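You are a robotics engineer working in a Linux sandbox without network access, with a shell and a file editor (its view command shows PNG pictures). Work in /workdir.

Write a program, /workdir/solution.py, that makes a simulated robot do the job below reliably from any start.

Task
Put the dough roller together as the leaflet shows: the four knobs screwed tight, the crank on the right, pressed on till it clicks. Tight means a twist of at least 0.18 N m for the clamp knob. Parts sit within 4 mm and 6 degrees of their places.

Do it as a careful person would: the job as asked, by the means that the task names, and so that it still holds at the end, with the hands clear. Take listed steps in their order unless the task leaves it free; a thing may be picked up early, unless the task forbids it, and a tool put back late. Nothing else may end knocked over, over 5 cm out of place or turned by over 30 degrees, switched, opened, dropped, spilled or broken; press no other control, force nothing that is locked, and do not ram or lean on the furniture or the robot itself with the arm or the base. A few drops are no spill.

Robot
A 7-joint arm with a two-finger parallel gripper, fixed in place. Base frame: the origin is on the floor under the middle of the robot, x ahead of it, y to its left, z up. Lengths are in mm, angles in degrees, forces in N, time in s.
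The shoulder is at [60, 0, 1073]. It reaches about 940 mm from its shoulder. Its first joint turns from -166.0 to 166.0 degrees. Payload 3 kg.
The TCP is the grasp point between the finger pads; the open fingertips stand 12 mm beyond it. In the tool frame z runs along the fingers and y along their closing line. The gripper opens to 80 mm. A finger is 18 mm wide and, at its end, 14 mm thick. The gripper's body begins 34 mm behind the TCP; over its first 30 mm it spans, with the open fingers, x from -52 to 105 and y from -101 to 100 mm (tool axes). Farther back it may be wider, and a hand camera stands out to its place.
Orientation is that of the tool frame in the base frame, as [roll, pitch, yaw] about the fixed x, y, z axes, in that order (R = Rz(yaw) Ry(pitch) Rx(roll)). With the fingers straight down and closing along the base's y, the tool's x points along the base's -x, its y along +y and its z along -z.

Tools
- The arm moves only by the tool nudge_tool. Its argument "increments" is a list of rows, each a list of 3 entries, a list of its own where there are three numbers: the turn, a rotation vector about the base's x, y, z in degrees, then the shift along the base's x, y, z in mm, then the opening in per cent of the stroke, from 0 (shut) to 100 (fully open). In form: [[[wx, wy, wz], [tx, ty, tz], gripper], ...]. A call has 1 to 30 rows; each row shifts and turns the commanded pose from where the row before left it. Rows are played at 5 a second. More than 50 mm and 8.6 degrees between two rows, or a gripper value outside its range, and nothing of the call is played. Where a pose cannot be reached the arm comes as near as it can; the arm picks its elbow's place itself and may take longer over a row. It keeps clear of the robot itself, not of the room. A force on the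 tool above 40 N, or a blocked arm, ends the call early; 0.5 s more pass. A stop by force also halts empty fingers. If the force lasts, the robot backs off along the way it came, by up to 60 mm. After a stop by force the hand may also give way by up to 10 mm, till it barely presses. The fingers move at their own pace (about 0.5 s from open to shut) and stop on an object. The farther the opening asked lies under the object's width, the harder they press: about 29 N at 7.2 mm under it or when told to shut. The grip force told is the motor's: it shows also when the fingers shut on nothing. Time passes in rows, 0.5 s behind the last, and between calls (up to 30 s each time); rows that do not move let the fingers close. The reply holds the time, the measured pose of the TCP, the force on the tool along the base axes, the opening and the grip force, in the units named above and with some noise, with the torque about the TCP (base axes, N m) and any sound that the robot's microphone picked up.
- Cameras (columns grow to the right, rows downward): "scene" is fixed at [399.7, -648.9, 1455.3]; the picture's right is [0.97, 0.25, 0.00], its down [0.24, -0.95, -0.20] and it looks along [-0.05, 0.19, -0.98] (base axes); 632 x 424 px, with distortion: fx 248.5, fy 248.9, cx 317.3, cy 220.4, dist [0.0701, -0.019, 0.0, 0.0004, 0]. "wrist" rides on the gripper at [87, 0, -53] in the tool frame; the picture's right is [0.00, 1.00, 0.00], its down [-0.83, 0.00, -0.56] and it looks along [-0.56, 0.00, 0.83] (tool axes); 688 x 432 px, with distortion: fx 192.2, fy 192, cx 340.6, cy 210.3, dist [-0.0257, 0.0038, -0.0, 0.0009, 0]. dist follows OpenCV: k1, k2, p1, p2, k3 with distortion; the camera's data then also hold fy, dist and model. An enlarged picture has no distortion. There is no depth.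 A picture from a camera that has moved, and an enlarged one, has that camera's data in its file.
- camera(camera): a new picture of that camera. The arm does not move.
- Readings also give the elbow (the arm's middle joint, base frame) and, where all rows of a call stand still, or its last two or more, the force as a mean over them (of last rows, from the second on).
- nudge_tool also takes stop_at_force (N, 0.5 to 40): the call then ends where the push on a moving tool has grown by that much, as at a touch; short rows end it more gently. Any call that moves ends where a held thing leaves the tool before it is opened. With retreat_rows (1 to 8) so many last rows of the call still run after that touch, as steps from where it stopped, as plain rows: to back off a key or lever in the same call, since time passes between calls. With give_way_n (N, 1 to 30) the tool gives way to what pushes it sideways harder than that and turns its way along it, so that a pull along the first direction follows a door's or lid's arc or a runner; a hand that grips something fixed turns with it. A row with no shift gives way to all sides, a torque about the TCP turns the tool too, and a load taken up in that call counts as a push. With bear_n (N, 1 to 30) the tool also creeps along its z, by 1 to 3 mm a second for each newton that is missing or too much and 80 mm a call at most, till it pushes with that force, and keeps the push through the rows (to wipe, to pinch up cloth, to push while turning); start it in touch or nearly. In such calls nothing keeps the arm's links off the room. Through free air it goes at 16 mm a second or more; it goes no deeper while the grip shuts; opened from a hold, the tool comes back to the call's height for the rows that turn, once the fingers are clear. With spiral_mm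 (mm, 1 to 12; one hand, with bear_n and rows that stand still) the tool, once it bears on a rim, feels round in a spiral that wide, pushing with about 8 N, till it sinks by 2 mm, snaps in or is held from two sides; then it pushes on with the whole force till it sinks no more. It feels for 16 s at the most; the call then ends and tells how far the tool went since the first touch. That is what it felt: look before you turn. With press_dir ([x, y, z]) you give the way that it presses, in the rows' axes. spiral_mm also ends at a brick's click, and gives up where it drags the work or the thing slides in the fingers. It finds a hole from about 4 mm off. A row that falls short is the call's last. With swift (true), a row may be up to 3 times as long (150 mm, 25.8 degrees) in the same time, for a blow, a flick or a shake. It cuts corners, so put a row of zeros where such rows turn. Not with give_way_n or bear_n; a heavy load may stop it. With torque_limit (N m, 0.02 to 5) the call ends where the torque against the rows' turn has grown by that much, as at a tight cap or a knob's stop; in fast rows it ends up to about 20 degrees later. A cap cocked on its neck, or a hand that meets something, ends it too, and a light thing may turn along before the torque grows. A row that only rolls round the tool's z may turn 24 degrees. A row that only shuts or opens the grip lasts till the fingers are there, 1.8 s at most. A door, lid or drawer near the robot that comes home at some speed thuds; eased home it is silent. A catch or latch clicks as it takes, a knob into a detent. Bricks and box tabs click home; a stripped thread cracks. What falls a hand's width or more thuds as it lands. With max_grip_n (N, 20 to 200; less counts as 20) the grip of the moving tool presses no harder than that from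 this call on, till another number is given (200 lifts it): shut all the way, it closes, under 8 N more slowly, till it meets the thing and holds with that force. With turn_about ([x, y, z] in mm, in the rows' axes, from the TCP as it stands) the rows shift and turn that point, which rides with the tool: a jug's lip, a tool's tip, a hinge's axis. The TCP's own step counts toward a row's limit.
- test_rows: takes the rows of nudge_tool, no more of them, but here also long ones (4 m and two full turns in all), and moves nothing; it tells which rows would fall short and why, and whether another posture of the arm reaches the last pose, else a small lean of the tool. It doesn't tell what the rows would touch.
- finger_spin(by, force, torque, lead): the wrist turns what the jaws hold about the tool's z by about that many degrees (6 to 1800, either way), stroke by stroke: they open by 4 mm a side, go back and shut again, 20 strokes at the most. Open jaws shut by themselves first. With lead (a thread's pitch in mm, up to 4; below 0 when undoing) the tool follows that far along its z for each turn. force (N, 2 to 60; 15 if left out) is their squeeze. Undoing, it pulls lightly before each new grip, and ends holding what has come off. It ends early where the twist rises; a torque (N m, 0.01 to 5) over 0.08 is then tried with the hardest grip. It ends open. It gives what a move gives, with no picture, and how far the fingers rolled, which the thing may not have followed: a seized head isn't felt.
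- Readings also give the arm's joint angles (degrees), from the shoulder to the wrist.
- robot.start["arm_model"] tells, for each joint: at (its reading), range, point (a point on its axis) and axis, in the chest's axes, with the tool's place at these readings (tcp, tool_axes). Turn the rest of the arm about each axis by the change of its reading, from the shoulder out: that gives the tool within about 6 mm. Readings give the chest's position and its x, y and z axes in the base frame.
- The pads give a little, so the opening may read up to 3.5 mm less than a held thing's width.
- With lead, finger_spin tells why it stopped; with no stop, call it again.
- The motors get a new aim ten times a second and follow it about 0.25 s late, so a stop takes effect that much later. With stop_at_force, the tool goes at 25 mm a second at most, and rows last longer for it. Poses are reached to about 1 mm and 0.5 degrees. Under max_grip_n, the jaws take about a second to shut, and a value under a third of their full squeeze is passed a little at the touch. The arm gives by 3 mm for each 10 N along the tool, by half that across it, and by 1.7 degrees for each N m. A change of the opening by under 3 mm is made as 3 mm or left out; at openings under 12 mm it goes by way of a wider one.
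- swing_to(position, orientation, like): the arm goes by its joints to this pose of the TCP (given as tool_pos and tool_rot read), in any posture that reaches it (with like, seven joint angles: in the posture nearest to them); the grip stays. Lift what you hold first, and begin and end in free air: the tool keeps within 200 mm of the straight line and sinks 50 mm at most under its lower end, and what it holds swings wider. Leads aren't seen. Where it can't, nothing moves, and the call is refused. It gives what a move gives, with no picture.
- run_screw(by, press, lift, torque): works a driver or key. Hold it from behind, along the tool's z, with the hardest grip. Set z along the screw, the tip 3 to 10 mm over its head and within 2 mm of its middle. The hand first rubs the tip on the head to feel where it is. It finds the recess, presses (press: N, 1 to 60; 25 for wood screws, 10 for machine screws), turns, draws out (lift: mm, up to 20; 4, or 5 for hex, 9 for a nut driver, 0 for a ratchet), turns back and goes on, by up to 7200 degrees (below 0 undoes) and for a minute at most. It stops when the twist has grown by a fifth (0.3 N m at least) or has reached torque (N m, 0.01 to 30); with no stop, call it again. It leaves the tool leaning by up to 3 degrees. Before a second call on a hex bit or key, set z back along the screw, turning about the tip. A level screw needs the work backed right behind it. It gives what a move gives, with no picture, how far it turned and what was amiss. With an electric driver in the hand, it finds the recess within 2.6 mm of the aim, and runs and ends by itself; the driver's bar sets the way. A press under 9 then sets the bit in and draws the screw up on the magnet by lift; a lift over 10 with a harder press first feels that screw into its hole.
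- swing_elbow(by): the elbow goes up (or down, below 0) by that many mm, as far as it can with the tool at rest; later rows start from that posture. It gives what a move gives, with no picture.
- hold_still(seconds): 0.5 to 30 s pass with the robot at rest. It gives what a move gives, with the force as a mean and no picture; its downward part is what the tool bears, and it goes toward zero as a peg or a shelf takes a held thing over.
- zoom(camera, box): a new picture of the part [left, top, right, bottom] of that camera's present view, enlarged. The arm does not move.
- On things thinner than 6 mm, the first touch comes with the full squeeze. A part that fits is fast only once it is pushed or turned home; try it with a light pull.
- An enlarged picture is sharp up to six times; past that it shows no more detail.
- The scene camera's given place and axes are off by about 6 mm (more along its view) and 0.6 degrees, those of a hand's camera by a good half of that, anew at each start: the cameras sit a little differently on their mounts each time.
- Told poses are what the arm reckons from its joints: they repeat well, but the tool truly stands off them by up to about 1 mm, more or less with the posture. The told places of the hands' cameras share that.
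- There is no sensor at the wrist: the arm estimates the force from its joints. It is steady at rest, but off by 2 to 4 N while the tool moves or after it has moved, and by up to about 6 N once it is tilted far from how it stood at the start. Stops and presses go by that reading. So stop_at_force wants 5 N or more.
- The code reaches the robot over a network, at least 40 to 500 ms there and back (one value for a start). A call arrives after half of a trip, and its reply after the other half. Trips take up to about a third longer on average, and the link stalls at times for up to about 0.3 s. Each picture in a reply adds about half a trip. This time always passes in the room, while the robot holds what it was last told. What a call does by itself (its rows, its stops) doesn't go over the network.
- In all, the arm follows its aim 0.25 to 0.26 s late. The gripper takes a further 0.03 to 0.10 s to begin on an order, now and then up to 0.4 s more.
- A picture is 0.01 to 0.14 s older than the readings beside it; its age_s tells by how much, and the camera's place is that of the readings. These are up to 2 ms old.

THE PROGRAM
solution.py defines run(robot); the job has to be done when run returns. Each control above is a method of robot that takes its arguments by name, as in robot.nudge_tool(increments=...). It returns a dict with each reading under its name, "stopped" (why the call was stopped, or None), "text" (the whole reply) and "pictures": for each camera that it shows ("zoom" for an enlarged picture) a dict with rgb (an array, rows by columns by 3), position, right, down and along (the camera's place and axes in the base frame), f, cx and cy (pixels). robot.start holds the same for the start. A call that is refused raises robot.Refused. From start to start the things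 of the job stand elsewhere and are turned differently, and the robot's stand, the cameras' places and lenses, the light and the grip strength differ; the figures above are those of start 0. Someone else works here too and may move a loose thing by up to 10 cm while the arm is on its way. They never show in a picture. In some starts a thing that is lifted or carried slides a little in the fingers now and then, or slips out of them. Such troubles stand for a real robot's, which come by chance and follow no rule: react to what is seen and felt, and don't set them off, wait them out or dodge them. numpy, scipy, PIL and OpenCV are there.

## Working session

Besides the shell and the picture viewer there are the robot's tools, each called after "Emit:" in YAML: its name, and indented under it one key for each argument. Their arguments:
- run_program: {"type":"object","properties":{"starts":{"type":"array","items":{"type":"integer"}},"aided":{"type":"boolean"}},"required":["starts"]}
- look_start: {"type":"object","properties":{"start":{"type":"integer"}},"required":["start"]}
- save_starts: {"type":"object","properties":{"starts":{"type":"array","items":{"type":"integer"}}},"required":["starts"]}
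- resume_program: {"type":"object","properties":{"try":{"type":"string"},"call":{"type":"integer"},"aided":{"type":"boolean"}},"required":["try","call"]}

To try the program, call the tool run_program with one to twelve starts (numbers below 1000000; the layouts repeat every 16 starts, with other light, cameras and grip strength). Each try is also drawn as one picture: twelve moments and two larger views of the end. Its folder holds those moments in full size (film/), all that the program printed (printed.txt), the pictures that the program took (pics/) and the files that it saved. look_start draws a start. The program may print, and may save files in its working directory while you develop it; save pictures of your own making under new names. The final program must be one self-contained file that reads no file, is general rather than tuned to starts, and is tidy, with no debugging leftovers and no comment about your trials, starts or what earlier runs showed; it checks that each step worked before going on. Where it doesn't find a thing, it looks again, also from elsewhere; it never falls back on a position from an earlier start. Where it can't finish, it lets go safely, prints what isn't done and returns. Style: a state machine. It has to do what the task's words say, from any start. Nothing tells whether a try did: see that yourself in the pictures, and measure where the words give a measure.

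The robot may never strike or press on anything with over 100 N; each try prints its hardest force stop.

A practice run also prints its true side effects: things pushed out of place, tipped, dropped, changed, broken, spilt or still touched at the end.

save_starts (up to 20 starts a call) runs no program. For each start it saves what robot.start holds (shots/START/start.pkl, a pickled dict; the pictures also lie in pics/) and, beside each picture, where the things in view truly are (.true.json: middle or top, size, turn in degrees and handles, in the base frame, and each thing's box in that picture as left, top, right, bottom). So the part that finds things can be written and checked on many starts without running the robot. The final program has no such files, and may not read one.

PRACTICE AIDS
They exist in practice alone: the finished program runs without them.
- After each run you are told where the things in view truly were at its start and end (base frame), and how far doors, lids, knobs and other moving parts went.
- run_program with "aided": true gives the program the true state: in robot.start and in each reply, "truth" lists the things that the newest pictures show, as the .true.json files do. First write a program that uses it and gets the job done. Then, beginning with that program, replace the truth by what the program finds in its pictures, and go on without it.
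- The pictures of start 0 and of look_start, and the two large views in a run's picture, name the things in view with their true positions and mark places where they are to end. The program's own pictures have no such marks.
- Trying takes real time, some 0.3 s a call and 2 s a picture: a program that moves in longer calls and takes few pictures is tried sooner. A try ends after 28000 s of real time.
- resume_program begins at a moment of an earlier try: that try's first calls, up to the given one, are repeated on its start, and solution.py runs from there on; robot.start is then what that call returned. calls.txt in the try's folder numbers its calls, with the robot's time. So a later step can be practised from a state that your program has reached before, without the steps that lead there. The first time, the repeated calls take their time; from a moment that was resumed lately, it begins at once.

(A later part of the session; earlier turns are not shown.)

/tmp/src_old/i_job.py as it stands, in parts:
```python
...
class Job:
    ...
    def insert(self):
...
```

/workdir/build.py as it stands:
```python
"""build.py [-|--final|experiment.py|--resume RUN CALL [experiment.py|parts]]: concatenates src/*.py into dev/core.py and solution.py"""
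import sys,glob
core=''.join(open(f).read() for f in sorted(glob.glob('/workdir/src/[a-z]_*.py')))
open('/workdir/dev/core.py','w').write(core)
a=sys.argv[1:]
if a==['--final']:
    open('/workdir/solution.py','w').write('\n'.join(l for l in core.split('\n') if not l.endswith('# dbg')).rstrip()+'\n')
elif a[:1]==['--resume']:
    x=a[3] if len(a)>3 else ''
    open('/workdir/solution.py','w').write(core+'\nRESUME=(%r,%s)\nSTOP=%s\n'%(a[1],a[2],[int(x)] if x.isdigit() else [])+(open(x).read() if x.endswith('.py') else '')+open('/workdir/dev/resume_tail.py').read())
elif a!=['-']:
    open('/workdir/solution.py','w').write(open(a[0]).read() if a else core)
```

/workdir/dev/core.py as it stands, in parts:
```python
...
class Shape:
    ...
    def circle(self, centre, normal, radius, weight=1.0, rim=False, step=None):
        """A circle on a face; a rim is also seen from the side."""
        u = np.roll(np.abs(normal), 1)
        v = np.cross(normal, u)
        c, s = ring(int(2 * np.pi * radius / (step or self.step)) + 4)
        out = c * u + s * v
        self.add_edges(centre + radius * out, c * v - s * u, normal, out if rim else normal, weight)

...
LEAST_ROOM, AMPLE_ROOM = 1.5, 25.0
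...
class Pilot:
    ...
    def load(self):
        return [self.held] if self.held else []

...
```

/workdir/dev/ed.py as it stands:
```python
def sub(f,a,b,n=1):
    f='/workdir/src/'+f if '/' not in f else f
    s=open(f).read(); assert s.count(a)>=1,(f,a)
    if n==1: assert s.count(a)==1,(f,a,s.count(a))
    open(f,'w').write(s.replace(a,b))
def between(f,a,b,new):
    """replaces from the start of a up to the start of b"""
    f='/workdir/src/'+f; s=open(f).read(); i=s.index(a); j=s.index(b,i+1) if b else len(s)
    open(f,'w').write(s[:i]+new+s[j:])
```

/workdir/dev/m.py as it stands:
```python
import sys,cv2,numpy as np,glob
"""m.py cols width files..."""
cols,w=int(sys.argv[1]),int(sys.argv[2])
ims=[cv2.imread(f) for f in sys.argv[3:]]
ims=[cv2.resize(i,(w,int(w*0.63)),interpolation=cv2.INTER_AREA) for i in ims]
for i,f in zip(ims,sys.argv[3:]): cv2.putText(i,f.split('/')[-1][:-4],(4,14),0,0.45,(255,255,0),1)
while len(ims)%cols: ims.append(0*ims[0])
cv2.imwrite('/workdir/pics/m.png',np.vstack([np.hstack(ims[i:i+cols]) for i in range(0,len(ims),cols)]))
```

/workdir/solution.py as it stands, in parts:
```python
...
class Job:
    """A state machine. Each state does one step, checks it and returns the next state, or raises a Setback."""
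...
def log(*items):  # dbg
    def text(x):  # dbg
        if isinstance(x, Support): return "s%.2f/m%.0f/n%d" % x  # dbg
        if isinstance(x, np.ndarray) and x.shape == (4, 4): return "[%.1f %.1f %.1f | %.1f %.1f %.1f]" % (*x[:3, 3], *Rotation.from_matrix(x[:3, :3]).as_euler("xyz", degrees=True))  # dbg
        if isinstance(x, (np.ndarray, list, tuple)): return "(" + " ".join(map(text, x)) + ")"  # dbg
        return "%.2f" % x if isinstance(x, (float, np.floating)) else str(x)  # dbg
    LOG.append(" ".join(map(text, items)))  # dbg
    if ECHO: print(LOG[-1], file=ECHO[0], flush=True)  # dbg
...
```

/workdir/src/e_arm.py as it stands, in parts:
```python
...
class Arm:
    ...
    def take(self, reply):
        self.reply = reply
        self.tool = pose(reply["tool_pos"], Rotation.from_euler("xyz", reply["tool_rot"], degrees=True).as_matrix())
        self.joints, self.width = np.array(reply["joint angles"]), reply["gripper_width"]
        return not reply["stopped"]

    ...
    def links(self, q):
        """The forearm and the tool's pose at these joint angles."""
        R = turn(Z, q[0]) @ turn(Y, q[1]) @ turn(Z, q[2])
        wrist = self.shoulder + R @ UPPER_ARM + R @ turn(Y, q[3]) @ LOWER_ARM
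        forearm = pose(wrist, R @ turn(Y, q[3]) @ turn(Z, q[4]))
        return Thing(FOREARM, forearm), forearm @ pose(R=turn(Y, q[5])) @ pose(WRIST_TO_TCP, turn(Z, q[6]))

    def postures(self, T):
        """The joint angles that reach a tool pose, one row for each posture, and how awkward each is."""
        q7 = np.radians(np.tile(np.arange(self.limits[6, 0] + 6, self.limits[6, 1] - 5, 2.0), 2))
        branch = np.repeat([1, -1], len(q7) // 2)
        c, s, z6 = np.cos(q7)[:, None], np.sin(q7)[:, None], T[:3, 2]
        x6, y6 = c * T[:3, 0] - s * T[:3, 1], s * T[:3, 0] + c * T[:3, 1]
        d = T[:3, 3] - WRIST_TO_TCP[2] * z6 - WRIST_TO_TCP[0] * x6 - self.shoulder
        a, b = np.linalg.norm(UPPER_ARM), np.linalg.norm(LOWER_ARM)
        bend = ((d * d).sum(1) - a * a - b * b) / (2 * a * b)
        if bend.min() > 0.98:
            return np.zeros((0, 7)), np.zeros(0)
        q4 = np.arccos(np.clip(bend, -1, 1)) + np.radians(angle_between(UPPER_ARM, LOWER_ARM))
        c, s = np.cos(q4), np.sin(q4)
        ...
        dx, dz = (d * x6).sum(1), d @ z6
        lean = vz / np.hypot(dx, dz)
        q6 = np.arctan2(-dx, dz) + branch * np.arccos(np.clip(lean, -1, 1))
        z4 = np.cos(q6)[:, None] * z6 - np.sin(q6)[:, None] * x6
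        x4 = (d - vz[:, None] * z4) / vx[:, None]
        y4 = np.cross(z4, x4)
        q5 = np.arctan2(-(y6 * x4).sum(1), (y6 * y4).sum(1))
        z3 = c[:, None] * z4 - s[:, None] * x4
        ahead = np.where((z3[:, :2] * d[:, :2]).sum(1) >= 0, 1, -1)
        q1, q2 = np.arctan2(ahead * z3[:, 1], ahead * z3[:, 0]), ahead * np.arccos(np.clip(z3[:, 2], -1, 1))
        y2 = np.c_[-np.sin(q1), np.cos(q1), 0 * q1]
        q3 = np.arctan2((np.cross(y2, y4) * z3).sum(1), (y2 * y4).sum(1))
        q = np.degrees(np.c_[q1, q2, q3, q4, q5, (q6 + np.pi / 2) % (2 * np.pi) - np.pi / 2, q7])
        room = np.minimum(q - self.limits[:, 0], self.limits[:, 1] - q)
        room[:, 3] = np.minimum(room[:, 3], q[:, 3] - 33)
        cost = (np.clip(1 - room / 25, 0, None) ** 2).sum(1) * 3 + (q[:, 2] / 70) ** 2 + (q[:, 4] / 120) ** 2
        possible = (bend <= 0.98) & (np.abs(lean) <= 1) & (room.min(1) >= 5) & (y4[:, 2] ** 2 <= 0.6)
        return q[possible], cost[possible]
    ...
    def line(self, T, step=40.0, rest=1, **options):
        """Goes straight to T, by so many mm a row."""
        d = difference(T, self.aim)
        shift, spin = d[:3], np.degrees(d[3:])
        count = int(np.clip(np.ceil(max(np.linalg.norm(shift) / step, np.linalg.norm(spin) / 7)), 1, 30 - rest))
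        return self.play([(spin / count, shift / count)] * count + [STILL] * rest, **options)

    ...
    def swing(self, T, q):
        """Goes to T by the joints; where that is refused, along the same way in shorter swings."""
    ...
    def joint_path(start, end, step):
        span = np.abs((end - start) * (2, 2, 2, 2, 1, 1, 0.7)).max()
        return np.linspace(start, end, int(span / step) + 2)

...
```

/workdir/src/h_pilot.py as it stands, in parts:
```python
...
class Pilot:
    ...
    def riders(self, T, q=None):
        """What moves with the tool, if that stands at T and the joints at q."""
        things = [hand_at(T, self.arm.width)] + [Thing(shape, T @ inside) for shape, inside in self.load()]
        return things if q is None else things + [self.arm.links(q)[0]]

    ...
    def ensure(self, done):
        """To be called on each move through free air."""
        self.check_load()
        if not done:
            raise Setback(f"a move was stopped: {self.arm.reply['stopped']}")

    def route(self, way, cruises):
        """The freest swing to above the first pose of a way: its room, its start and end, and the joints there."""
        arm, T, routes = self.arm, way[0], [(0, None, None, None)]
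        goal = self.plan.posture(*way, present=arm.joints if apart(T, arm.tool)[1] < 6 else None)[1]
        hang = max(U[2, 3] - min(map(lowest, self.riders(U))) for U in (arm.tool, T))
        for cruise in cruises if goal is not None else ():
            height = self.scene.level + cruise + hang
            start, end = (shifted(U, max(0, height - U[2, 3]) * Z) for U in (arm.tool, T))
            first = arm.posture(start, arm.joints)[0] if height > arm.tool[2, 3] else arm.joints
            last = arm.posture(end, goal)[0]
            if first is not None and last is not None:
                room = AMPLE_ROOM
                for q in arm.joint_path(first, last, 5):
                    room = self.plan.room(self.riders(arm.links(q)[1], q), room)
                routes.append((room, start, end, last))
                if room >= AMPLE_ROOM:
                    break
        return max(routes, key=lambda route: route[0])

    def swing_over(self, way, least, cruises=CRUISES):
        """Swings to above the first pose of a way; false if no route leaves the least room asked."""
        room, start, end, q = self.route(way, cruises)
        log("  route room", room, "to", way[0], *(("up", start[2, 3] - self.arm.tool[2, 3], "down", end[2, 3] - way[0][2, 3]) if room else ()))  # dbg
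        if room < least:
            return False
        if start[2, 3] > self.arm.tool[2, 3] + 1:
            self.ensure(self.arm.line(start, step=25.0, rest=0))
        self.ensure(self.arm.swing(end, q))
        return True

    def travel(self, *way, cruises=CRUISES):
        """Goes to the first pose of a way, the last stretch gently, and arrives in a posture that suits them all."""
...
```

View /workdir/pics/m.png

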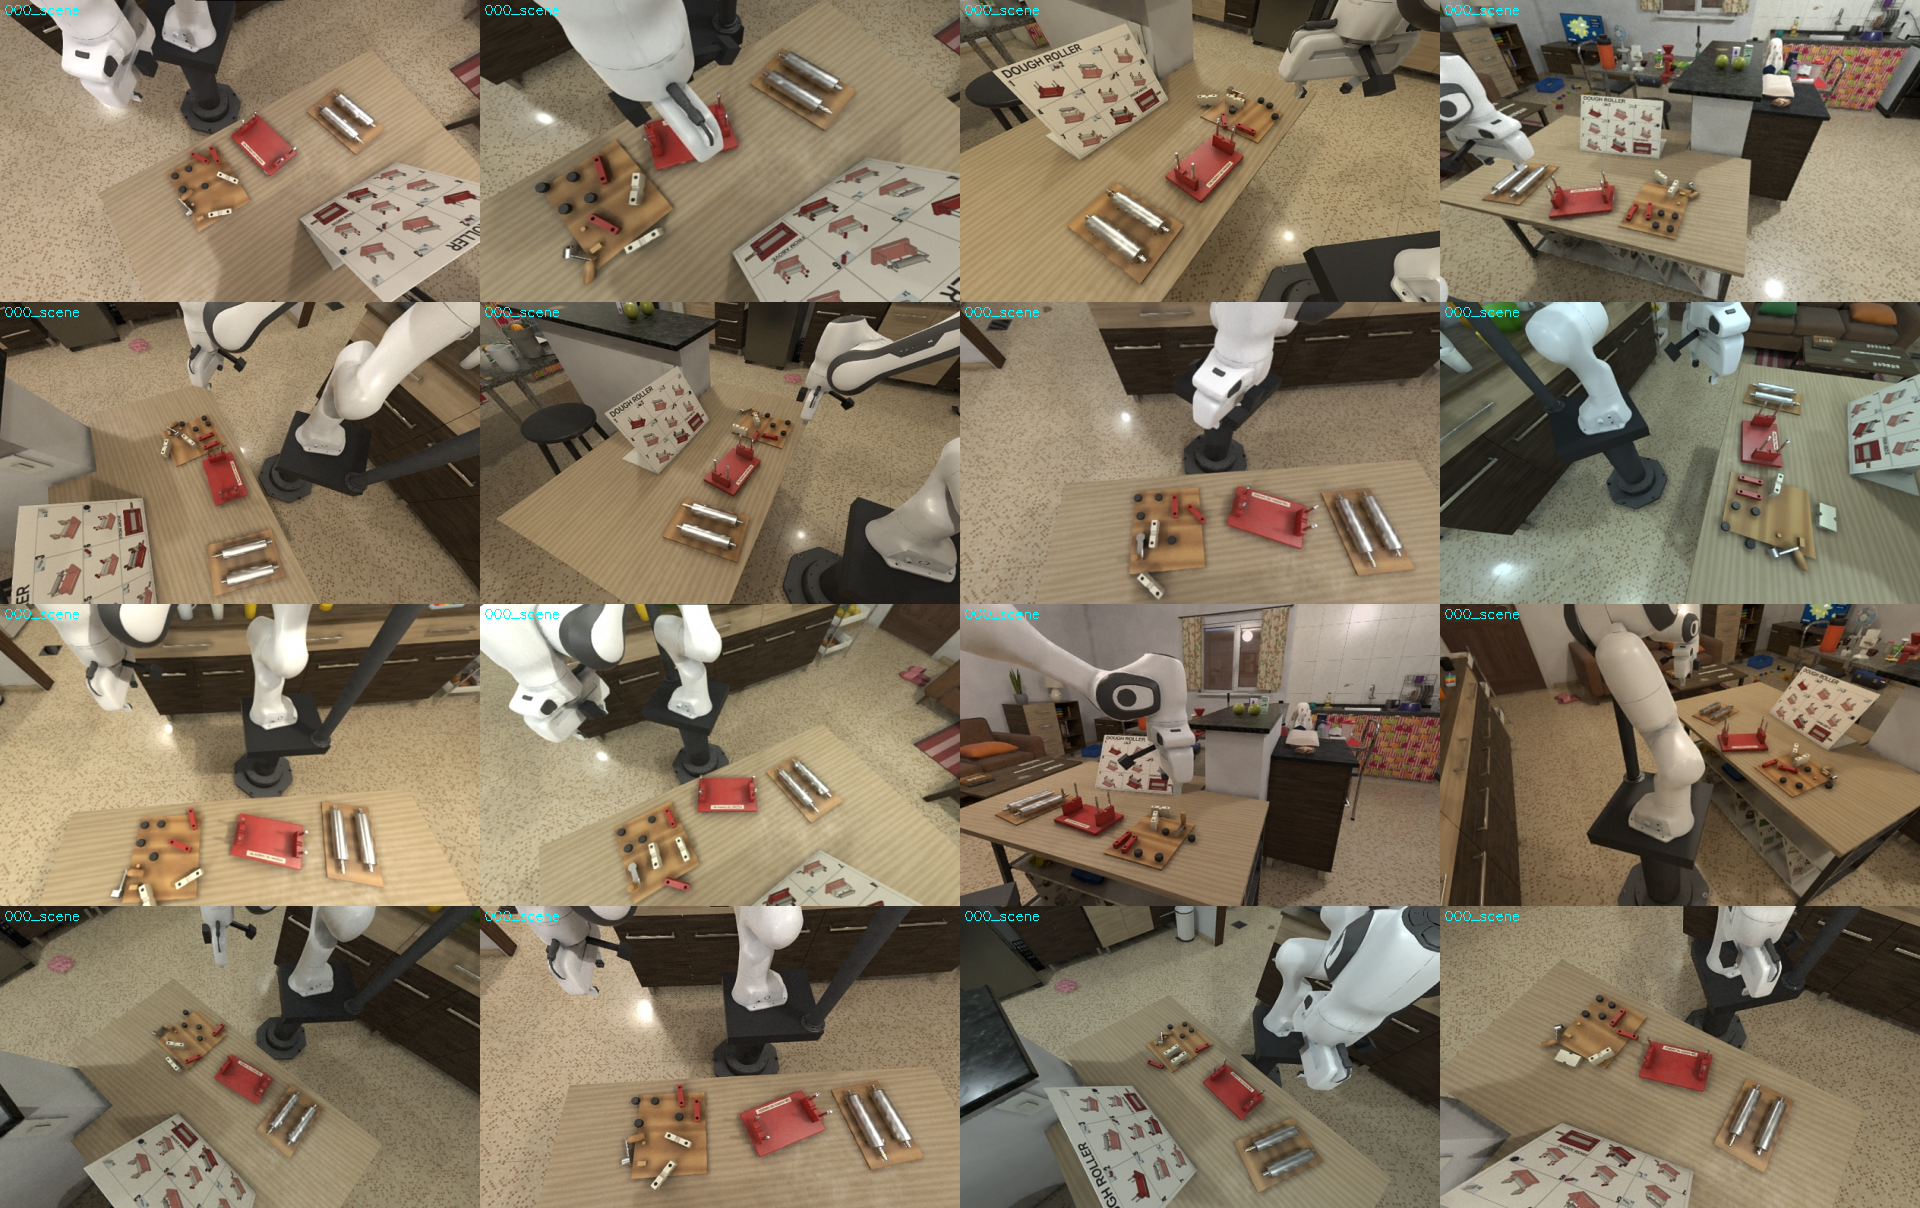

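```bash
cd /workdir && sed -n 150,182p runs/055_start79/log.txt | cut -c1-900
```

```text
  FOREARM 14.65 (-11.00 64.10 28.40 99.40 -57.90 -12.90 -177.90)
    call 135
STATE carry 250.20 cpu 107 wall 709
    call 137
  in hand s0.99/m94/n1 s0.99/m94/n1 moved (0.48 -0.01 0.11 0.22 0.21 -0.14) w 75.80 
    shot 23 held
  insertion [-88.0 0.0 95.5 | 180.0 0.0 0.0] 0 [275.5 465.8 845.7 | 179.6 45.2 151.7]
  route room 25.00 to [275.5 465.8 968.7 | 179.6 45.2 151.7] up 352.22 down 216.00
  frame s0.88/m403/n1 (1.39 0.02 -0.03)  (0.88 0.58 0.88)
STATE align 273.30 cpu 108 wall 778
    call 142
  route room 25.00 to [276.9 465.9 924.2 | 179.6 45.2 151.7] up 25.82 down 70.53
swing refused
  STOP nudge_tool {'increments': [[[-3.876565404214768, -3.508805547032643, 0.44784137256325374], [11.614069478966059, -15.317141909855422, -18.918659514014735], 0.0]]} t: 286.4 | tool_pos: [227.1, 428.4, 837.2] | tool_rot: [-157.2, 14.6, 156.2] | contact_force: [-1.3, -1.0, 1.0] | wrist_torque: [0.1, 0.09, 0.02] | gripper_width: 75.6 | grip_force: 35.8 | joint angles: [-51.5, -36.4, 123.9, 126.2, 21.2, 60.0, 83.1] | elbow: [-26.0, 218.9, 1299.9] | joints allow a turn about the tool's z of: [30.0, -310.0] | chest position: [0.2, 0.1, 1073.0] | chest axes: [[1.0, 0.0, 0.0], [0.0, 1.0, 0.0], [0.0, 0.0, 1.0]] | stops so far: 1, the hardest at 40 N | stopped in row 1: the force on the tool passed its limit at 40 N (the readings are from after the stop); the commanded pose is now the measured one
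SETBACK a move was stopped: stopped in row 1: the force on the tool passed its limit at 40 N (the readings are from after the stop); the commanded pose is now the measured one
STATE recover 286.40 cpu 108 wall 814
    call 155
STATE carry 289.00 cpu 108 wall 821
    call 157
  in hand s0.94/m86/n1 s0.95/m86/n1 moved (-0.88 0.07 0.58 0.08 -3.04 0.05) w 75.60 
    shot 24 held
  insertion [-88.0 0.0 95.5 | 180.0 0.0 0.0] 0 [276.5 466.0 846.0 | 179.6 42.2 151.8]
  route room 25.00 to [276.5 466.0 962.9 | 179.6 42.2 151.8] up 255.47 down 144.73
  frame s0.87/m419/n1 (-0.27 -0.09 -0.01)  (0.87 0.87 0.87)
STATE align 301.90 cpu 110 wall 861
    call 162
  route room 25.00 to [276.2 466.0 924.5 | 179.6 42.2 151.8] up 25.54 down 64.44
swing refused
  STOP nudge_tool {'increments': [[[-4.605270535635302, -1.5773485489273014, 0.1787126818196294], [4.446179827191827, -17.238859757682633, -31.415290209064665], 0.0]]} t: 313.2 | tool_pos: [223.2, 431.6, 839.0] | tool_rot: [-157.8, 10.7, 155.1] | contact_force: [-2.6, 0.7, 0.2] | wrist_torque: [-0.19, -0.32, 0.29] | gripper_width: 75.6 | grip_force: 36.3 | joint angles: [-52.6, -35.2, 124.2, 126.3, 24.2, 60.1, 80.7] | elbow: [-18.8, 215.9, 1305.1] | joints allow a turn about the tool's z of: [30.0, -300.0] | chest position: [0.2, 0.1, 1073.0] | chest axes: [[1.0, 0.0, 0.0], [0.0, 1.0, 0.0], [0.0, 0.0, 1.0]] | stops so far: 2, the hardest at 41 N | stopped in row 1: the force on the tool passed its limit at 41 N (the readings are from after the stop); the commanded pose is now the measured one
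SETBACK a move was stopped: stopped in row 1: the force on the tool passed its limit at 41 N (the readings are from after the stop); the commanded pose is now the measured one
STATE recover 313.20 cpu 110 wall 895
    call 174
STATE carry 315.80 cpu 110 wall 903
```

```bash
cd /workdir && python3 - <<'EOF'
import sys; sys.path.insert(0,'dev')
from ed import *
between('e_arm.py','    def swing(self, T, q):','    @staticmethod\n    def joint_path','''    def swing(self, T, q, short=False):
        """Goes to T by the joints; if that is refused, in short swings, and if one of those is, gently by rows."""
        angles = Rotation.from_matrix(T[:3, :3]).as_euler("xyz", degrees=True)
        try:
            reply = self.robot.swing_to(position=T[:3, 3].tolist(), orientation=angles.tolist(), like=q.tolist())
        except self.robot.Refused:
            import sys; log("swing refused", short, sys.exc_info()[1], self.joints, q)  # dbg
            if short:
                return self.line(T, stop_at_force=15)
            way = [(self.links(between)[1], between) for between in self.joint_path(self.joints, q, 50)[1:-1]]
            return all(self.swing(*stage, short=True) for stage in (*way, (T, q)))
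        done = self.take(reply)
        self.aim = T if done else self.tool
        if np.abs(q - self.joints).max() > 8: log("  OFF POSTURE", q, self.joints)  # dbg
        return done

''')
EOF
python3 build.py && cat >> solution.py <<'EOF'
Job.next_step = lambda self: None
EOF
```

```text
(no output)
```

Emit:
run_program:
  starts: [72]

```text
start 72: the program ran to its end; ended at 68 s after 41 calls; force stops 0; side effects: none; picture: runs/057_start72/film.png
truly, at the start (base frame, mm): roller frame middle [127.0, 584.0, 812.0], turned 164.0 degrees; drive roller middle [-100.0, 590.0, 768.0], turned -12.0 degrees; plain roller middle [-180.0, 599.0, 768.0], turned -12.0 degrees; tall bearing block middle [485.0, 716.0, 769.0], turned -155.0 degrees; top bearing block middle [377.0, 496.0, 758.0], turned -166.0 degrees; tall bearing block middle [372.0, 676.0, 769.0], turned -65.0 degrees; top bearing block middle [412.0, 581.0, 758.0], turned 63.0 degrees; clamp knob middle [481.0, 505.0, 758.0], turned -2.0 degrees; clamp knob middle [535.0, 504.0, 758.0], turned -2.0 degrees; clamp knob middle [490.0, 607.0, 758.0], turned 81.0 degrees; clamp knob middle [537.0, 562.0, 758.0], turned -2.0 degrees; crank middle [550.0, 675.0, 755.0], turned -100.0 degrees
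truly, at the end (base frame, mm): roller frame middle [127.0, 584.0, 812.0], turned 164.0 degrees; drive roller middle [-100.0, 590.0, 768.0], turned -12.0 degrees; plain roller middle [-180.0, 599.0, 768.0], turned -12.0 degrees; tall bearing block middle [485.0, 716.0, 769.0], turned -155.0 degrees; top bearing block middle [377.0, 496.0, 758.0], turned -166.0 degrees; tall bearing block middle [372.0, 676.0, 769.0], turned -65.0 degrees; top bearing block middle [412.0, 581.0, 758.0], turned 63.0 degrees; clamp knob middle [481.0, 505.0, 758.0], turned -2.0 degrees; clamp knob middle [535.0, 504.0, 758.0], turned -2.0 degrees; clamp knob middle [490.0, 607.0, 758.0], turned 81.0 degrees; clamp knob middle [537.0, 562.0, 758.0], turned -2.0 degrees; crank middle [550.0, 675.0, 755.0], turned -100.0 degrees; parts board middle [458.0, 601.0, 751.0], turned -2.0 degrees; roller cradle middle [-140.0, 600.0, 747.0], turned -12.0 degrees; leaflet middle [222.0, 993.0, 873.0], turned -1.0 degrees
Not done: fitting 1 x drive roller, fitting 2 x tall block, fitting 1 x plain roller, fitting 2 x top block, fitting 4 x knob, fitting 1 x crank.
cpu 53 wall 121
```

```bash
cd /workdir && cut -c1-260 runs/057_start72/log.txt | head -30; python3 build.py --resume 055_start79 142 1
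```

```text
STATE find_frame 1.20 cpu 0 wall 2
frame [126.3 583.9 739.5 | -0.0 -0.0 163.8] s0.82/m500/n1 
STATE survey 7.40 cpu 6 wall 16
    call 5
  route room 25.00 to [140.2 713.7 1117.9 | -180.0 25.0 -96.5] up 0.00 down 0.00
  large leaflet [218.3 910.8 739.5 | 0.0 -0.0 -2.0] s0.78/m329/n1 
  route room 25.00 to [-252.0 619.3 1062.3 | 180.0 -10.0 -63.3] up 0.00 down 0.00
swing refused False it found no way there; nothing moved (84.30 16.20 -0.90 98.40 0.40 40.50 -0.30) (114.44 35.33 3.45 67.09 -1.86 87.64 1.00)
swing refused True it found no way there; nothing moved (99.90 25.70 0.60 82.90 -0.60 64.10 0.20) (114.44 35.33 3.45 67.09 -1.86 87.64 1.00)
  route room 25.00 to [-62.4 682.5 1062.3 | 180.0 -10.0 -79.9] up 0.00 down 0.00
  route room 25.00 to [137.4 689.0 1062.3 | -180.0 -10.0 -96.5] up 0.00 down 0.00
  route room 25.00 to [330.7 638.3 1062.3 | 180.0 -10.0 -113.1] up 0.00 down 0.00
  route room 25.00 to [501.6 534.5 1062.3 | -180.0 -10.0 -129.6] up 0.00 down 0.00
  route room 25.00 to [65.3 589.9 995.8 | 180.0 -15.0 -6.5] up 0.00 down 0.00
  route room 25.00 to [193.8 575.3 993.6 | 180.0 20.0 -6.5] up 0.00 down 0.00
  route room 25.00 to [115.8 498.9 986.9 | -180.0 25.0 -96.5] up 0.00 down 0.00
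  route room 25.00 to [58.7 592.4 993.6 | 180.0 20.0 173.5] up 0.00 down 0.00
  route room 25.00 to [187.3 577.8 995.8 | 180.0 -15.0 173.5] up 0.00 down 0.00
calibrated [127.5 584.0 740.3 | -0.0 0.0 164.4] [0.9 -0.2 -0.7 | -0.1 -0.3 -0.6] s0.86/m2853/n5 
  seen tall block [484.8 715.6 770.1 | 0.1 -0.2 25.0] s0.85/m503/n3 1.00 
  seen tall block [372.0 675.7 770.1 | -0.2 -0.2 114.9] s0.85/m464/n3 1.00 
  seen top block [377.1 496.2 758.5 | 0.1 -1.5 13.8] s0.80/m371/n3 0.94 
  seen top block [413.1 581.3 758.1 | 1.5 -5.1 63.3] s0.77/m336/n3 0.96 
  seen knob [489.9 606.6 758.7 | 0.6 -0.9 -8.1] s0.85/m159/n3 0.61 
  seen knob [481.4 504.9 758.2 | -0.1 -1.9 -0.9] s0.79/m89/n2 0.50 
  seen knob [537.2 561.4 757.2 | 0.5 -0.9 -1.1] s0.83/m99/n2 0.56 
  seen knob [535.8 503.3 757.0 | 0.7 -1.0 -0.4] s0.78/m86/n2 0.51 
  seen drive roller [-101.9 581.9 767.4 | -0.0 0.0 77.8] s0.72/m755/n3 0.75 
  seen plain roller [-179.7 598.5 768.7 | -0.0 0.3 77.9] s0.63/m382/n3 0.81 
  seen crank [591.1 693.7 752.6 | 91.8 -7.7 -101.3] s0.66/m225/n3 0.94 
```

Emit:
resume_program:
  try: "055_start79"
  call: 142

```text
start 79: the program ran to its end; ended at 423 s after 83 calls; force stops 5, the hardest at 53 N; side effects: none; picture: runs/058_start79/film.png
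truly, at the start (base frame, mm): roller frame middle [362.0, 421.0, 812.0], turned -28.0 degrees; drive roller middle [202.0, 636.0, 768.0], turned -44.0 degrees; plain roller middle [138.0, 684.0, 768.0], turned -44.0 degrees; tall bearing block middle [592.0, 334.0, 769.0], turned -70.0 degrees; top bearing block middle [499.0, 265.0, 758.0], turned -124.0 degrees; tall bearing block middle [704.0, 307.0, 748.0], turned -126.0 degrees; top bearing block middle [520.0, 187.0, 758.0], turned -45.0 degrees; clamp knob middle [531.0, 127.0, 758.0], turned -45.0 degrees; clamp knob middle [569.0, 88.0, 758.0], turned -45.0 degrees; clamp knob middle [572.0, 168.0, 758.0], turned -45.0 degrees; clamp knob middle [626.0, 145.0, 758.0], turned 12.0 degrees; crank middle [747.0, 205.0, 752.0], turned 88.0 degrees; parts board middle [580.0, 212.0, 751.0], turned -45.0 degrees
truly, at the end (base frame, mm): roller frame middle [362.0, 421.0, 812.0], turned -28.0 degrees; drive roller middle [369.0, 416.0, 815.0], turned -118.0 degrees; plain roller middle [138.0, 684.0, 768.0], turned -44.0 degrees; tall bearing block middle [439.0, 379.0, 836.0], turned -28.0 degrees; top bearing block middle [499.0, 265.0, 758.0], turned -124.0 degrees; tall bearing block middle [625.0, 262.0, 769.0], turned -155.0 degrees; top bearing block middle [520.0, 187.0, 758.0], turned -45.0 degrees; clamp knob middle [531.0, 127.0, 758.0], turned -45.0 degrees; clamp knob middle [569.0, 88.0, 758.0], turned -45.0 degrees; clamp knob middle [572.0, 168.0, 758.0], turned -45.0 degrees; clamp knob middle [626.0, 145.0, 758.0], turned 12.0 degrees; crank middle [747.0, 205.0, 752.0], turned 88.0 degrees; parts board middle [580.0, 212.0, 751.0], turned -45.0 degrees; leaflet middle [621.0, 721.0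, 873.0], turned -34.0 degrees
truly, parts that move: kitchen light switch slides from 0 (shut) to 4 (open) mm: -0 at the start, -0 to -0 on the way, -0 at the end
Setback: a move was stopped: the force on the tool passed its limit at 43 N (the readings are from after the stop); the commanded pose is now the measured one
Setback: a move was stopped: the force on the tool passed its limit at 45 N (the readings are from after the stop); the commanded pose is now the measured one
Setback: a move was stopped: the force on the tool passed its limit at 46 N (the readings are from after the stop); the commanded pose is now the measured one
Setback: a move was stopped: the force on the tool passed its limit at 53 N (the readings are from after the stop); the commanded pose is now the measured one
Setback: a move was stopped: the force on the tool passed its limit at 47 N (the readings are from after the stop); the commanded pose is now the measured one
Not done: fitting 1 x tall block, fitting 1 x plain roller, fitting 2 x top block, fitting 4 x knob, fitting 1 x crank.
cpu 7 wall 605
```

```bash
cd /workdir && cut -c1-700 runs/058_start79/log.txt | head -60; sed -n 138,151p runs/055_start79/log.txt | cut -c1-200
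```

```text
STATE align 274.70 cpu 0 wall 291
    call 144
  route room 25.00 to [276.9 465.9 924.2 | 179.6 45.2 151.7] up 25.82 down 70.53
swing refused False it found no way there; nothing moved (-29.80 -25.40 104.10 126.30 -23.00 59.30 115.50) (156.52 48.82 -85.53 127.24 4.74 55.63 95.00)
  STOP swing_to {'position': [254.23116923141066, 406.43335008705884, 817.8493814095643], 'orientation': [-154.6941156801441, 23.780100334204185, 158.17245597132825], 'like': [109.94091492544207, 30.26661871973034, -38.120803655409446, 127.00254343579292, -2.1935570886944618, 56.545179638447834, 100.125]} t: 284.8 | tool_pos: [234.6, 425.6, 833.0] | tool_rot: [-157.2, 21.4, 158.3] | contact_force: [-1.7, -0.9, 2.3] | wrist_torque: [-0.08, 0.04, 0.2] | gripper_width: 75.8 | grip_force: 35.9 | joint angles: [102.7, 25.0, -29.2, 126.6, -6.8, 56.9, 104.3] | elbow: [55.0, 202.9, 1329.1] | chest position: [0.1, 0.0, 1073.0] | chest axes: [[1.0, 0.0, 0.0001], [0.0, 1.0, 0.0001], [-0.0001, -0.0001, 
  OFF POSTURE (109.94 30.27 -38.12 127.00 -2.19 56.55 100.12) (102.70 25.00 -29.20 126.60 -6.80 56.90 104.30)
SETBACK a move was stopped: the force on the tool passed its limit at 43 N (the readings are from after the stop); the commanded pose is now the measured one
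STATE recover 284.80 cpu 0 wall 311
    call 152
STATE carry 288.10 cpu 0 wall 320
    call 154
  in hand s0.94/m85/n1 s0.94/m86/n1 moved (-0.78 0.08 0.54 0.06 -2.67 0.05) w 75.80 
    shot 1 held
  insertion [-88.0 0.0 95.5 | 180.0 0.0 0.0] 0 [276.5 466.0 846.0 | 179.6 42.5 151.8]
  route room 25.00 to [276.5 466.0 963.6 | 179.6 42.5 151.8] up 259.25 down 143.21
  frame s0.88/m434/n1 (-0.10 0.02 0.02)  (0.88 0.88 0.88)
STATE align 302.60 cpu 2 wall 355
    call 159
  route room 25.00 to [276.4 466.0 924.5 | 179.6 42.5 151.8] up 25.54 down 65.16
swing refused False it found no way there; nothing moved (-29.80 -25.20 103.10 127.20 -20.50 57.20 113.40) (156.36 48.57 -85.63 127.73 7.69 54.78 93.00)
  STOP swing_to {'position': [252.61439267988493, 406.19855602954, 814.9254387220413], 'orientation': [-155.37367893382668, 21.42971987397845, 157.00337130301813], 'like': [109.81629159496721, 30.12639540982575, -38.44943642198541, 127.59672721331935, 0.645507657869004, 55.38155498801254, 98.1]} t: 312.8 | tool_pos: [231.3, 428.0, 834.3] | tool_rot: [-158.1, 18.1, 156.9] | contact_force: [-0.8, -0.8, 1.1] | wrist_torque: [0.11, 0.18, -0.01] | gripper_width: 75.8 | grip_force: 36.0 | joint angles: [100.1, 23.8, -27.1, 127.1, -4.7, 55.9, 102.8] | elbow: [63.2, 197.8, 1332.9] | chest position: [0.3, -0.3, 1073.0] | chest axes: [[1.0, -0.0001, -0.0001], [0.0001, 1.0, 0.0004], [0.0001, -0.0004, 1
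  OFF POSTURE (109.82 30.13 -38.45 127.60 0.65 55.38 98.10) (100.10 23.80 -27.10 127.10 -4.70 55.90 102.80)
SETBACK a move was stopped: the force on the tool passed its limit at 45 N (the readings are from after the stop); the commanded pose is now the measured one
STATE recover 312.80 cpu 2 wall 374
    call 167
STATE carry 315.20 cpu 2 wall 380
    call 169
  in hand s0.96/m89/n1 s0.96/m89/n1 moved (0.00 0.04 -0.01 0.07 -0.28 0.02) w 75.80 
    shot 2 held
  insertion [-88.0 0.0 95.5 | 180.0 0.0 0.0] 0 [276.4 465.9 846.0 | 179.6 42.3 151.8]
  route room 25.00 to [276.4 465.9 963.1 | 179.6 42.3 151.8] up 259.07 down 143.95
  frame s0.88/m431/n1 (-0.25 0.13 -0.01)  (0.88 0.88 0.87)
STATE align 329.50 cpu 3 wall 409
    call 174
  route room 25.00 to [276.2 466.1 924.5 | 179.6 42.3 151.8] up 26.12 down 64.60
swing refused False it found no way there; nothing moved (-30.10 -24.70 103.40 127.30 -20.60 56.90 113.50) (156.37 48.32 -85.61 127.83 7.73 54.60 93.00)
  STOP swing_to {'position': [252.3518089238699, 406.30647027230617, 814.5844746830998], 'orientation': [-155.5081930572528, 21.34878805176915, 156.9746458409967], 'like': [109.7497641509348, 30.062268125532693, -38.35841873949201, 127.69520042429484, 0.648716282862658, 55.17710980796837, 98.125]} t: 339.7 | tool_pos: [230.6, 427.9, 834.1] | tool_rot: [-158.3, 18.4, 156.9] | contact_force: [-2.9, -1.1, 2.3] | wrist_torque: [0.05, 0.01, 0.1] | gripper_width: 75.8 | grip_force: 36.2 | joint angles: [99.9, 23.6, -26.8, 127.3, -5.2, 55.6, 103.4] | elbow: [62.9, 198.2, 1333.2] | chest position: [0.0, -0.6, 1073.0] | chest axes: [[1.0, -0.0001, 0.0001], [0.0001, 1.0, 0.0006], [-0.0001, -0.0006, 1.
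  OFF POSTURE (109.75 30.06 -38.36 127.70 0.65 55.18 98.12) (99.90 23.60 -26.80 127.30 -5.20 55.60 103.40)
SETBACK a move was stopped: the force on the tool passed its limit at 46 N (the readings are from after the stop); the commanded pose is now the measured one
STATE recover 339.70 cpu 3 wall 432
    call 182
STATE carry 342.10 cpu 3 wall 437
    call 184
  in hand s0.97/m90/n1 s0.97/m90/n1 moved (0.00 0.02 0.01 0.04 -0.01 0.02) w 75.80 
    shot 3 held
  insertion [-88.0 0.0 95.5 | 180.0 0.0 0.0] 0 [276.2 466.1 846.0 | 179.6 42.3 151.8]
  route room 25.00 to [276.2 466.1 963.1 | 179.6 42.3 151.8] up 259.50 down 143.99
  frame s0.88/m434/n1 (0.05 -0.21 0.01)  (0.88 0.88 0.88)
STATE align 356.40 cpu 4 wall 469
    call 189
  route room 25.00 to [276.2 465.8 924.5 | 179.6 42.3 151.9] up 26.16 down 64.83
swing refused False it found no way there; nothing moved (-29.90 -25.20 103.40 127.20 -20.40 57.10 113.70) (156.45 48.24 -85.68 127.91 7.66 54.54 93.00)
  OFF POSTURE (39.98 2.34 32.49 127.47 -9.88 56.14 105.94) (30.20 2.50 42.30 127.70 -10.50 55.90 106.20)
  STOP swing_to {'position': [251.6917279236441, 406.9801560789793, 815.578915122846], 'orientation': [-155.64695964989937, 21.275536038092746, 156.94236451310917], 'like': [109.8615814238837, 29.88329945624442, -38.41086069291012, 127.73267486544731, 0.6419291752380332, 55.17677136043581, 98.175]} t: 366.9 | tool_pos: [231.1, 428.2, 833.9] | tool_rot: [-158.8, 19.5, 156.7] | contact_force: [-2.3, -0.2, 0.8] | wrist_torque: [-0.07, -0.16, 0.31] | gripper_width: 75.8 | grip_force: 35.8 | joint angles: [101.7, 23.8, -28.3, 127.6, -5.6, 55.3, 104.3] | elbow: [59.0, 198.2, 1333.1] | chest position: [-0.0, 0.5, 1073.0] | chest axes: [[1.0, -0.0001, -0.0001], [0.0001, 1.0, -0.0004], [0.0001, 0.000
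  OFF POSTURE (109.86 29.88 -38.41 127.73 0.64 55.18 98.17) (101.70 23.80 -28.30 127.60 -5.60 55.30 104.30)
SETBACK a move was stopped: the force on the tool passed its limit at 53 N (the readings are from after the stop); the commanded pose is now the measured one
STATE recover 366.90 cpu 4 wall 493
    call 197
STATE carry 369.30 cpu 4 wall 498
    call 199
  seen tall block [704.1 306.3 747.9 | -139.2 89.6 -85.2] s0.87/m267/n2 1.00 
    shot 20 near
    shot 21 near
  grasp [-9.4 0.0 -9.4 | 0.0 -45.0 180.0] 76 80.00
STATE pick 225.80 cpu 106 wall 667
    call 126
  route room 25.00 to [671.6 261.8 803.6 | 179.7 -44.7 54.3] up 54.20 down 121.25
  last look s0.91/m158/n1 (0.38 0.33)  (-17.00 54.00 29.50 111.60 -59.00 -15.00 -176.90)
    shot 22 last
  strayed (0.82 -0.49 -0.91) 0.34
  gripped (-0.42 0.04 -0.55) 75.80 of 76
STATE lift 247.20 cpu 107 wall 699
  FOREARM 14.65 (-11.00 64.10 28.40 99.40 -57.90 -12.90 -177.90)
    call 135
```

```bash
cd /workdir && python3 - <<'EOF'
import sys; sys.path.insert(0,'dev')
from ed import *
sub('e_arm.py','''        q7 = np.radians(np.tile(np.arange(self.limits[6, 0] + 6, self.limits[6, 1] - 5, 2.0), 2))
        branch = np.repeat([1, -1], len(q7) // 2)
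''','''        q7 = np.radians(np.arange(self.limits[6, 0] + 6, self.limits[6, 1] - 5, 2.0))
        q7, branch, ahead = (choice.ravel() for choice in np.meshgrid(q7, (1, -1), (1, -1)))
''')
sub('e_arm.py','''        ahead = np.where((z3[:, :2] * d[:, :2]).sum(1) >= 0, 1, -1)
''','')
sub('h_pilot.py','''    def route(self, way, cruises):''','''    def room_on_swing(self, first, last):
        room = AMPLE_ROOM
        for q in self.arm.joint_path(first, last, 5):
            room = self.plan.room(self.riders(self.arm.links(q)[1], q), room)
        return room

    def route(self, way, cruises):''')
sub('h_pilot.py','''                room = AMPLE_ROOM
                for q in arm.joint_path(first, last, 5):
                    room = self.plan.room(self.riders(arm.links(q)[1], q), room)
                routes.append((room, start, end, last))
                if room >= AMPLE_ROOM:
''','''                routes.append((self.room_on_swing(first, last), start, end, last))
                if routes[-1][0] >= AMPLE_ROOM:
''')
sub('h_pilot.py','''            self.ensure(self.arm.line(start, step=25.0, rest=0))
''','''            self.ensure(self.arm.line(start, step=25.0, rest=0))
            if self.room_on_swing(self.arm.joints, q) < least / 2:      # the elbow may have gone another way
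                log("  ROUTE SPOILT", self.arm.joints, q)  # dbg
                return False
''')
EOF
python3 build.py --resume 055_start79 142 1
```

```text
(no output)
```

Emit:
resume_program:
  try: "055_start79"
  call: 142

```text
start 79: the program ran to its end; ended at 471 s after 179 calls; force stops 0; side effects: none; picture: runs/059_start79/film.png
truly, at the start (base frame, mm): roller frame middle [362.0, 421.0, 812.0], turned -28.0 degrees; drive roller middle [202.0, 636.0, 768.0], turned -44.0 degrees; plain roller middle [138.0, 684.0, 768.0], turned -44.0 degrees; tall bearing block middle [592.0, 334.0, 769.0], turned -70.0 degrees; top bearing block middle [499.0, 265.0, 758.0], turned -124.0 degrees; tall bearing block middle [704.0, 307.0, 748.0], turned -126.0 degrees; top bearing block middle [520.0, 187.0, 758.0], turned -45.0 degrees; clamp knob middle [531.0, 127.0, 758.0], turned -45.0 degrees; clamp knob middle [569.0, 88.0, 758.0], turned -45.0 degrees; clamp knob middle [572.0, 168.0, 758.0], turned -45.0 degrees; clamp knob middle [626.0, 145.0, 758.0], turned 12.0 degrees; crank middle [747.0, 205.0, 752.0], turned 88.0 degrees; parts board middle [580.0, 212.0, 751.0], turned -45.0 degrees
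truly, at the end (base frame, mm): roller frame middle [362.0, 421.0, 812.0], turned -28.0 degrees; drive roller middle [369.0, 416.0, 815.0], turned -118.0 degrees; plain roller middle [138.0, 684.0, 768.0], turned -44.0 degrees; tall bearing block middle [439.0, 379.0, 836.0], turned -28.0 degrees; top bearing block middle [499.0, 265.0, 758.0], turned -124.0 degrees; tall bearing block middle [628.0, 263.0, 769.0], turned -155.0 degrees; top bearing block middle [520.0, 187.0, 758.0], turned -45.0 degrees; clamp knob middle [531.0, 127.0, 758.0], turned -45.0 degrees; clamp knob middle [569.0, 88.0, 758.0], turned -45.0 degrees; clamp knob middle [572.0, 168.0, 758.0], turned -45.0 degrees; clamp knob middle [626.0, 145.0, 758.0], turned 12.0 degrees; crank middle [747.0, 205.0, 752.0], turned 88.0 degrees; parts board middle [580.0, 212.0, 751.0], turned -45.0 degrees; leaflet middle [621.0, 721.0, 873.0], turned -34.0 degrees
truly, parts that move: kitchen light switch slides from 0 (shut) to 4 (open) mm: -0 at the start, -0 to -0 on the way, -0 at the end
Setback: a move was stopped: stopped in row 2: the arm was blocked (arm near the robot's body); the commanded pose is now the measured one
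Setback: the tall block didn't slide on
Setback: the tall block doesn't stay still in the fingers
Setback: the tall block doesn't stay still in the fingers
Setback: the tall block doesn't stay still in the fingers
Not done: fitting 1 x tall block, fitting 1 x plain roller, fitting 2 x top block, fitting 4 x knob, fitting 1 x crank.
cpu 15 wall 418
```

```bash
cd /workdir && cut -c1-300 runs/059_start79/log.txt | head -40
```

```text
STATE align 274.70 cpu 0 wall 3
    call 144
  route room 25.00 to [276.9 465.9 924.2 | 179.6 45.2 151.7] up 0.00 down 30.53
swing refused False it found no way there; nothing moved (-35.30 -25.60 110.00 127.10 -24.20 56.90 118.10) (-26.73 -50.10 99.82 128.27 6.30 51.81 97.00)
swing refused True it found no way there; nothing moved (-35.30 -25.60 110.00 127.10 -24.20 56.90 118.10) (-26.73 -50.10 99.82 128.27 6.30 51.81 97.00)
  STOP nudge_tool {'increments': [[[3.2754150492363424e-16, 4.383064869743067e-16, 2.631630862575521e-16], [0.0, 0.0, -7.632066752277751], 0.0], [[3.2754150492363424e-16, 4.383064869743067e-16, 2.631630862575521e-16], [0.0, 0.0, -7.632066752277751], 0.0], [[3.2754150492363424e-16, 4.383064869743067e
SETBACK a move was stopped: stopped in row 2: the arm was blocked (arm near the robot's body); the commanded pose is now the measured one
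STATE recover 277.30 cpu 0 wall 8
    call 148
STATE carry 279.90 cpu 0 wall 13
    call 150
  in hand s0.93/m84/n1 s0.93/m84/n1 moved (-0.77 -0.05 0.47 -0.08 -3.85 0.15) w 75.60 
    shot 1 held
  insertion [-88.0 0.0 95.5 | 180.0 0.0 0.0] 0 [276.8 466.0 846.1 | 179.9 41.4 151.9]
  frame s0.87/m422/n1 (-0.46 -0.30 -0.03)  (0.87 0.87 0.87)
STATE align 282.70 cpu 1 wall 21
    call 153
  route room 25.00 to [276.4 465.8 924.6 | 179.9 41.4 151.9] up 0.00 down 23.14
swing refused False it found no way there; nothing moved (-35.90 -25.40 109.50 128.00 -20.90 54.10 115.50) (-27.01 -50.46 99.62 128.81 11.72 50.85 93.00)
swing refused True it found no way there; nothing moved (-35.90 -25.40 109.50 128.00 -20.90 54.10 115.50) (-31.45 -37.93 104.56 128.41 -4.59 52.48 104.25)
swing refused True it found no way there; nothing moved (-38.20 -27.10 111.90 128.00 -18.60 54.40 114.30) (-27.01 -50.46 99.62 128.81 11.72 50.85 93.00)
  in hand s0.87/m72/n1 s0.87/m72/n1 moved (-0.15 -0.05 0.52 0.19 1.70 0.02) w 75.60 
    shot 2 align
STATE slide_on 289.00 cpu 2 wall 33
    call 161
  strayed (-0.81 0.96 -0.23) 0.14
  entered -3.52 (0.20 -1.70 0.00) None
  fed 60.98 (0.40 0.00 0.20) None
    feel (0.00 0.00 0.00) (0.52 -1.11 61.80) (0.80 -2.30 0.40)
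    feel (0.30 0.66 0.00) (0.72 -0.01 61.30) (0.20 -2.50 -0.30)
    feel (0.98 -0.34 0.00) (1.22 -0.91 61.20) (-0.50 -1.90 -0.40)
    feel (0.13 -1.26 0.00) (0.82 -1.71 61.00) (0.30 -1.30 0.40)
    feel (-1.10 -0.96 0.00) (0.02 -1.51 61.10) (0.60 -2.20 0.40)
    feel (-1.62 0.20 0.00) (-0.98 -0.11 61.50) (0.50 -1.60 -0.10)
    feel (-1.13 1.38 0.00) (-0.48 0.89 61.00) (-0.80 -1.80 -0.10)
    feel (0.03 1.93 0.00) (0.92 1.49 60.80) (-0.60 -2.20 -0.30)
    feel (1.27 1.62 0.00) (1.82 1.19 60.80) (-1.10 -1.90 -0.20)
    feel (2.10 0.63 0.00) (2.32 -0.31 62.00) (0.50 -2.80 -0.40)
    feel (2.21 -0.65 0.00) (2.32 -1.01 61.50) (-0.20 -2.60 -0.50)
    feel (1.62 -1.80 0.00) (1.72 -2.11 61.30) (0.60 -1.40 -0.30)
```

```bash
cd /workdir && grep -h "STOP" runs/059_start79/log.txt | sed 's/.*} t:/t:/' | cut -c1-500; grep -l "near the robot" runs/*/log.txt runs/*/printed.txt; python3 - <<'EOF'
import pickle,numpy as np,cv2
pix={4:(355,482-302),7:(1557-1440,410-302),8:(321,745-604),11:(1636-1440,777-604),12:(352,1008-906),13:(815-480,1027-906),15:(1783-1440,985-906),1:(722-480,28)}
for k,(u,v) in pix.items():
    s=pickle.load(open(f'/workdir/shots/{k}/start.pkl','rb'))
    p=s['pictures']['scene']; H,W=p['rgb'].shape[:2]
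    uv=np.array([[[u*W/480,v*H/302]]],float)
    K=np.array([[p['f'],0,p['cx']],[0,p.get('fy',p['f']),p['cy']],[0,0,1]])
    x,y=cv2.undistortPoints(uv,K,np.array(p['dist'],float))[0,0]
    d=np.array(p['right'])*x+np.array(p['down'])*y+np.array(p['along']); o=np.array(p['position'])
    print(k,np.round(o),np.round(o+d*(745-o[2])/d[2]))
EOF
```

```text
  STOP nudge_tool {'increments': [[[3.2754150492363424e-16, 4.383064869743067e-16, 2.631630862575521e-16], [0.0, 0.0, -7.632066752277751], 0.0], [[3.2754150492363424e-16, 4.383064869743067e-16, 2.631630862575521e-16], [0.0, 0.0, -7.632066752277751], 0.0], [[3.2754150492363424e-16, 4.383064869743067e-16, 2.63163086257 t: 277.3 | tool_pos: [276.2, 466.0, 951.1] | tool_rot: [179.6, 45.2, 151.8] | contact_force: [0.7, -2.8, -0.2] | wrist_torque: [0.14, 0.23, 0.13] | gripper_width: 75.6 | grip_force:
runs/046_start49/log.txt
runs/059_start79/log.txt
runs/059_start79/printed.txt
4 [ 221.  498. 1456.] [-171.  176.  745.]
7 [  51. -647. 1296.] [-164.  171.  745.]
8 [ 220.  647. 1456.] [-155.  196.  745.]
11 [ 219. -496. 1457.] [-161.  156.  745.]
12 [ 400.  648. 1455.] [-161.  170.  745.]
13 [ 220.  648. 1456.] [-162.  199.  745.]
15 [ 400.  648. 1455.] [-128.  176.  745.]
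1 [ 219.  649. 1295.] [-139.  178.  745.]
```

```bash
cd /workdir && grep -h "STOP" runs/059_start79/log.txt runs/046_start49/log.txt | grep -o "joint angles.*" | cut -c1-120; python3 - <<'EOF'
import pickle,numpy as np,cv2
for k in (4,7,8,11,12,13):
    s=pickle.load(open(f'/workdir/shots/{k}/start.pkl','rb'))
    p=s['pictures']['scene']; H,W=p['rgb'].shape[:2]
    K=np.array([[p['f'],0,p['cx']],[0,p.get('fy',p['f']),p['cy']],[0,0,1]])
    R=np.array([p['right'],p['down'],p['along']]); o=np.array(p['position'])
    im=cv2.resize(p['rgb'][...,::-1],None,fx=2,fy=2,interpolation=cv2.INTER_CUBIC)
    im=(255*(im/255)**0.6).astype(np.uint8)
    P=np.array([(-150+20*np.cos(a),180+20*np.sin(a),z) for z in range(740,1500,80) for a in np.linspace(0,6.28,16)])
    q=(P-o)@R.T; q=q[(q[:,2]>50)&(np.abs(q[:,:2]/q[:,2:]).max(1)<1.4)]
    uv=cv2.projectPoints(q,np.zeros(3),np.zeros(3),K,np.array(p['dist'],float))[0][:,0]
    for u in uv: cv2.circle(im,tuple(np.round(u*2).astype(int)),1,(0,255,0),-1)
    cv2.imwrite(f'pics/pole{k}.png',im)
EOF
python3 dev/m.py 2 900 pics/pole{4,7,8,11,12,13}.png
```

```text
joint angles: [-37.3, -28.0, 112.1, 127.6, -22.5, 54.4, 118.1] | elbow: [-32.7, 167.0, 1336.8] | out of reach, approache
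joint angles: [112.9, 31.2, 7.2, 126.3, -10.8, 22.1, 24.9] | elbow: [-41.0, 211.0, 1301.1] | joints allow a turn about t
joint angles: [14.2, 1.5, 51.4, 149.0, -2.2, 30.0, -4.0] | elbow: [102.0, 77.1, 1388.0] | joints allow a turn about the 
joint angles: [39.6, -3.5, 26.1, 154.1, 4.7, 29.3, -79.1] | elbow: [79.0, 63.0, 1393.0] | chest position: [-0.2, -0.1, 1
```

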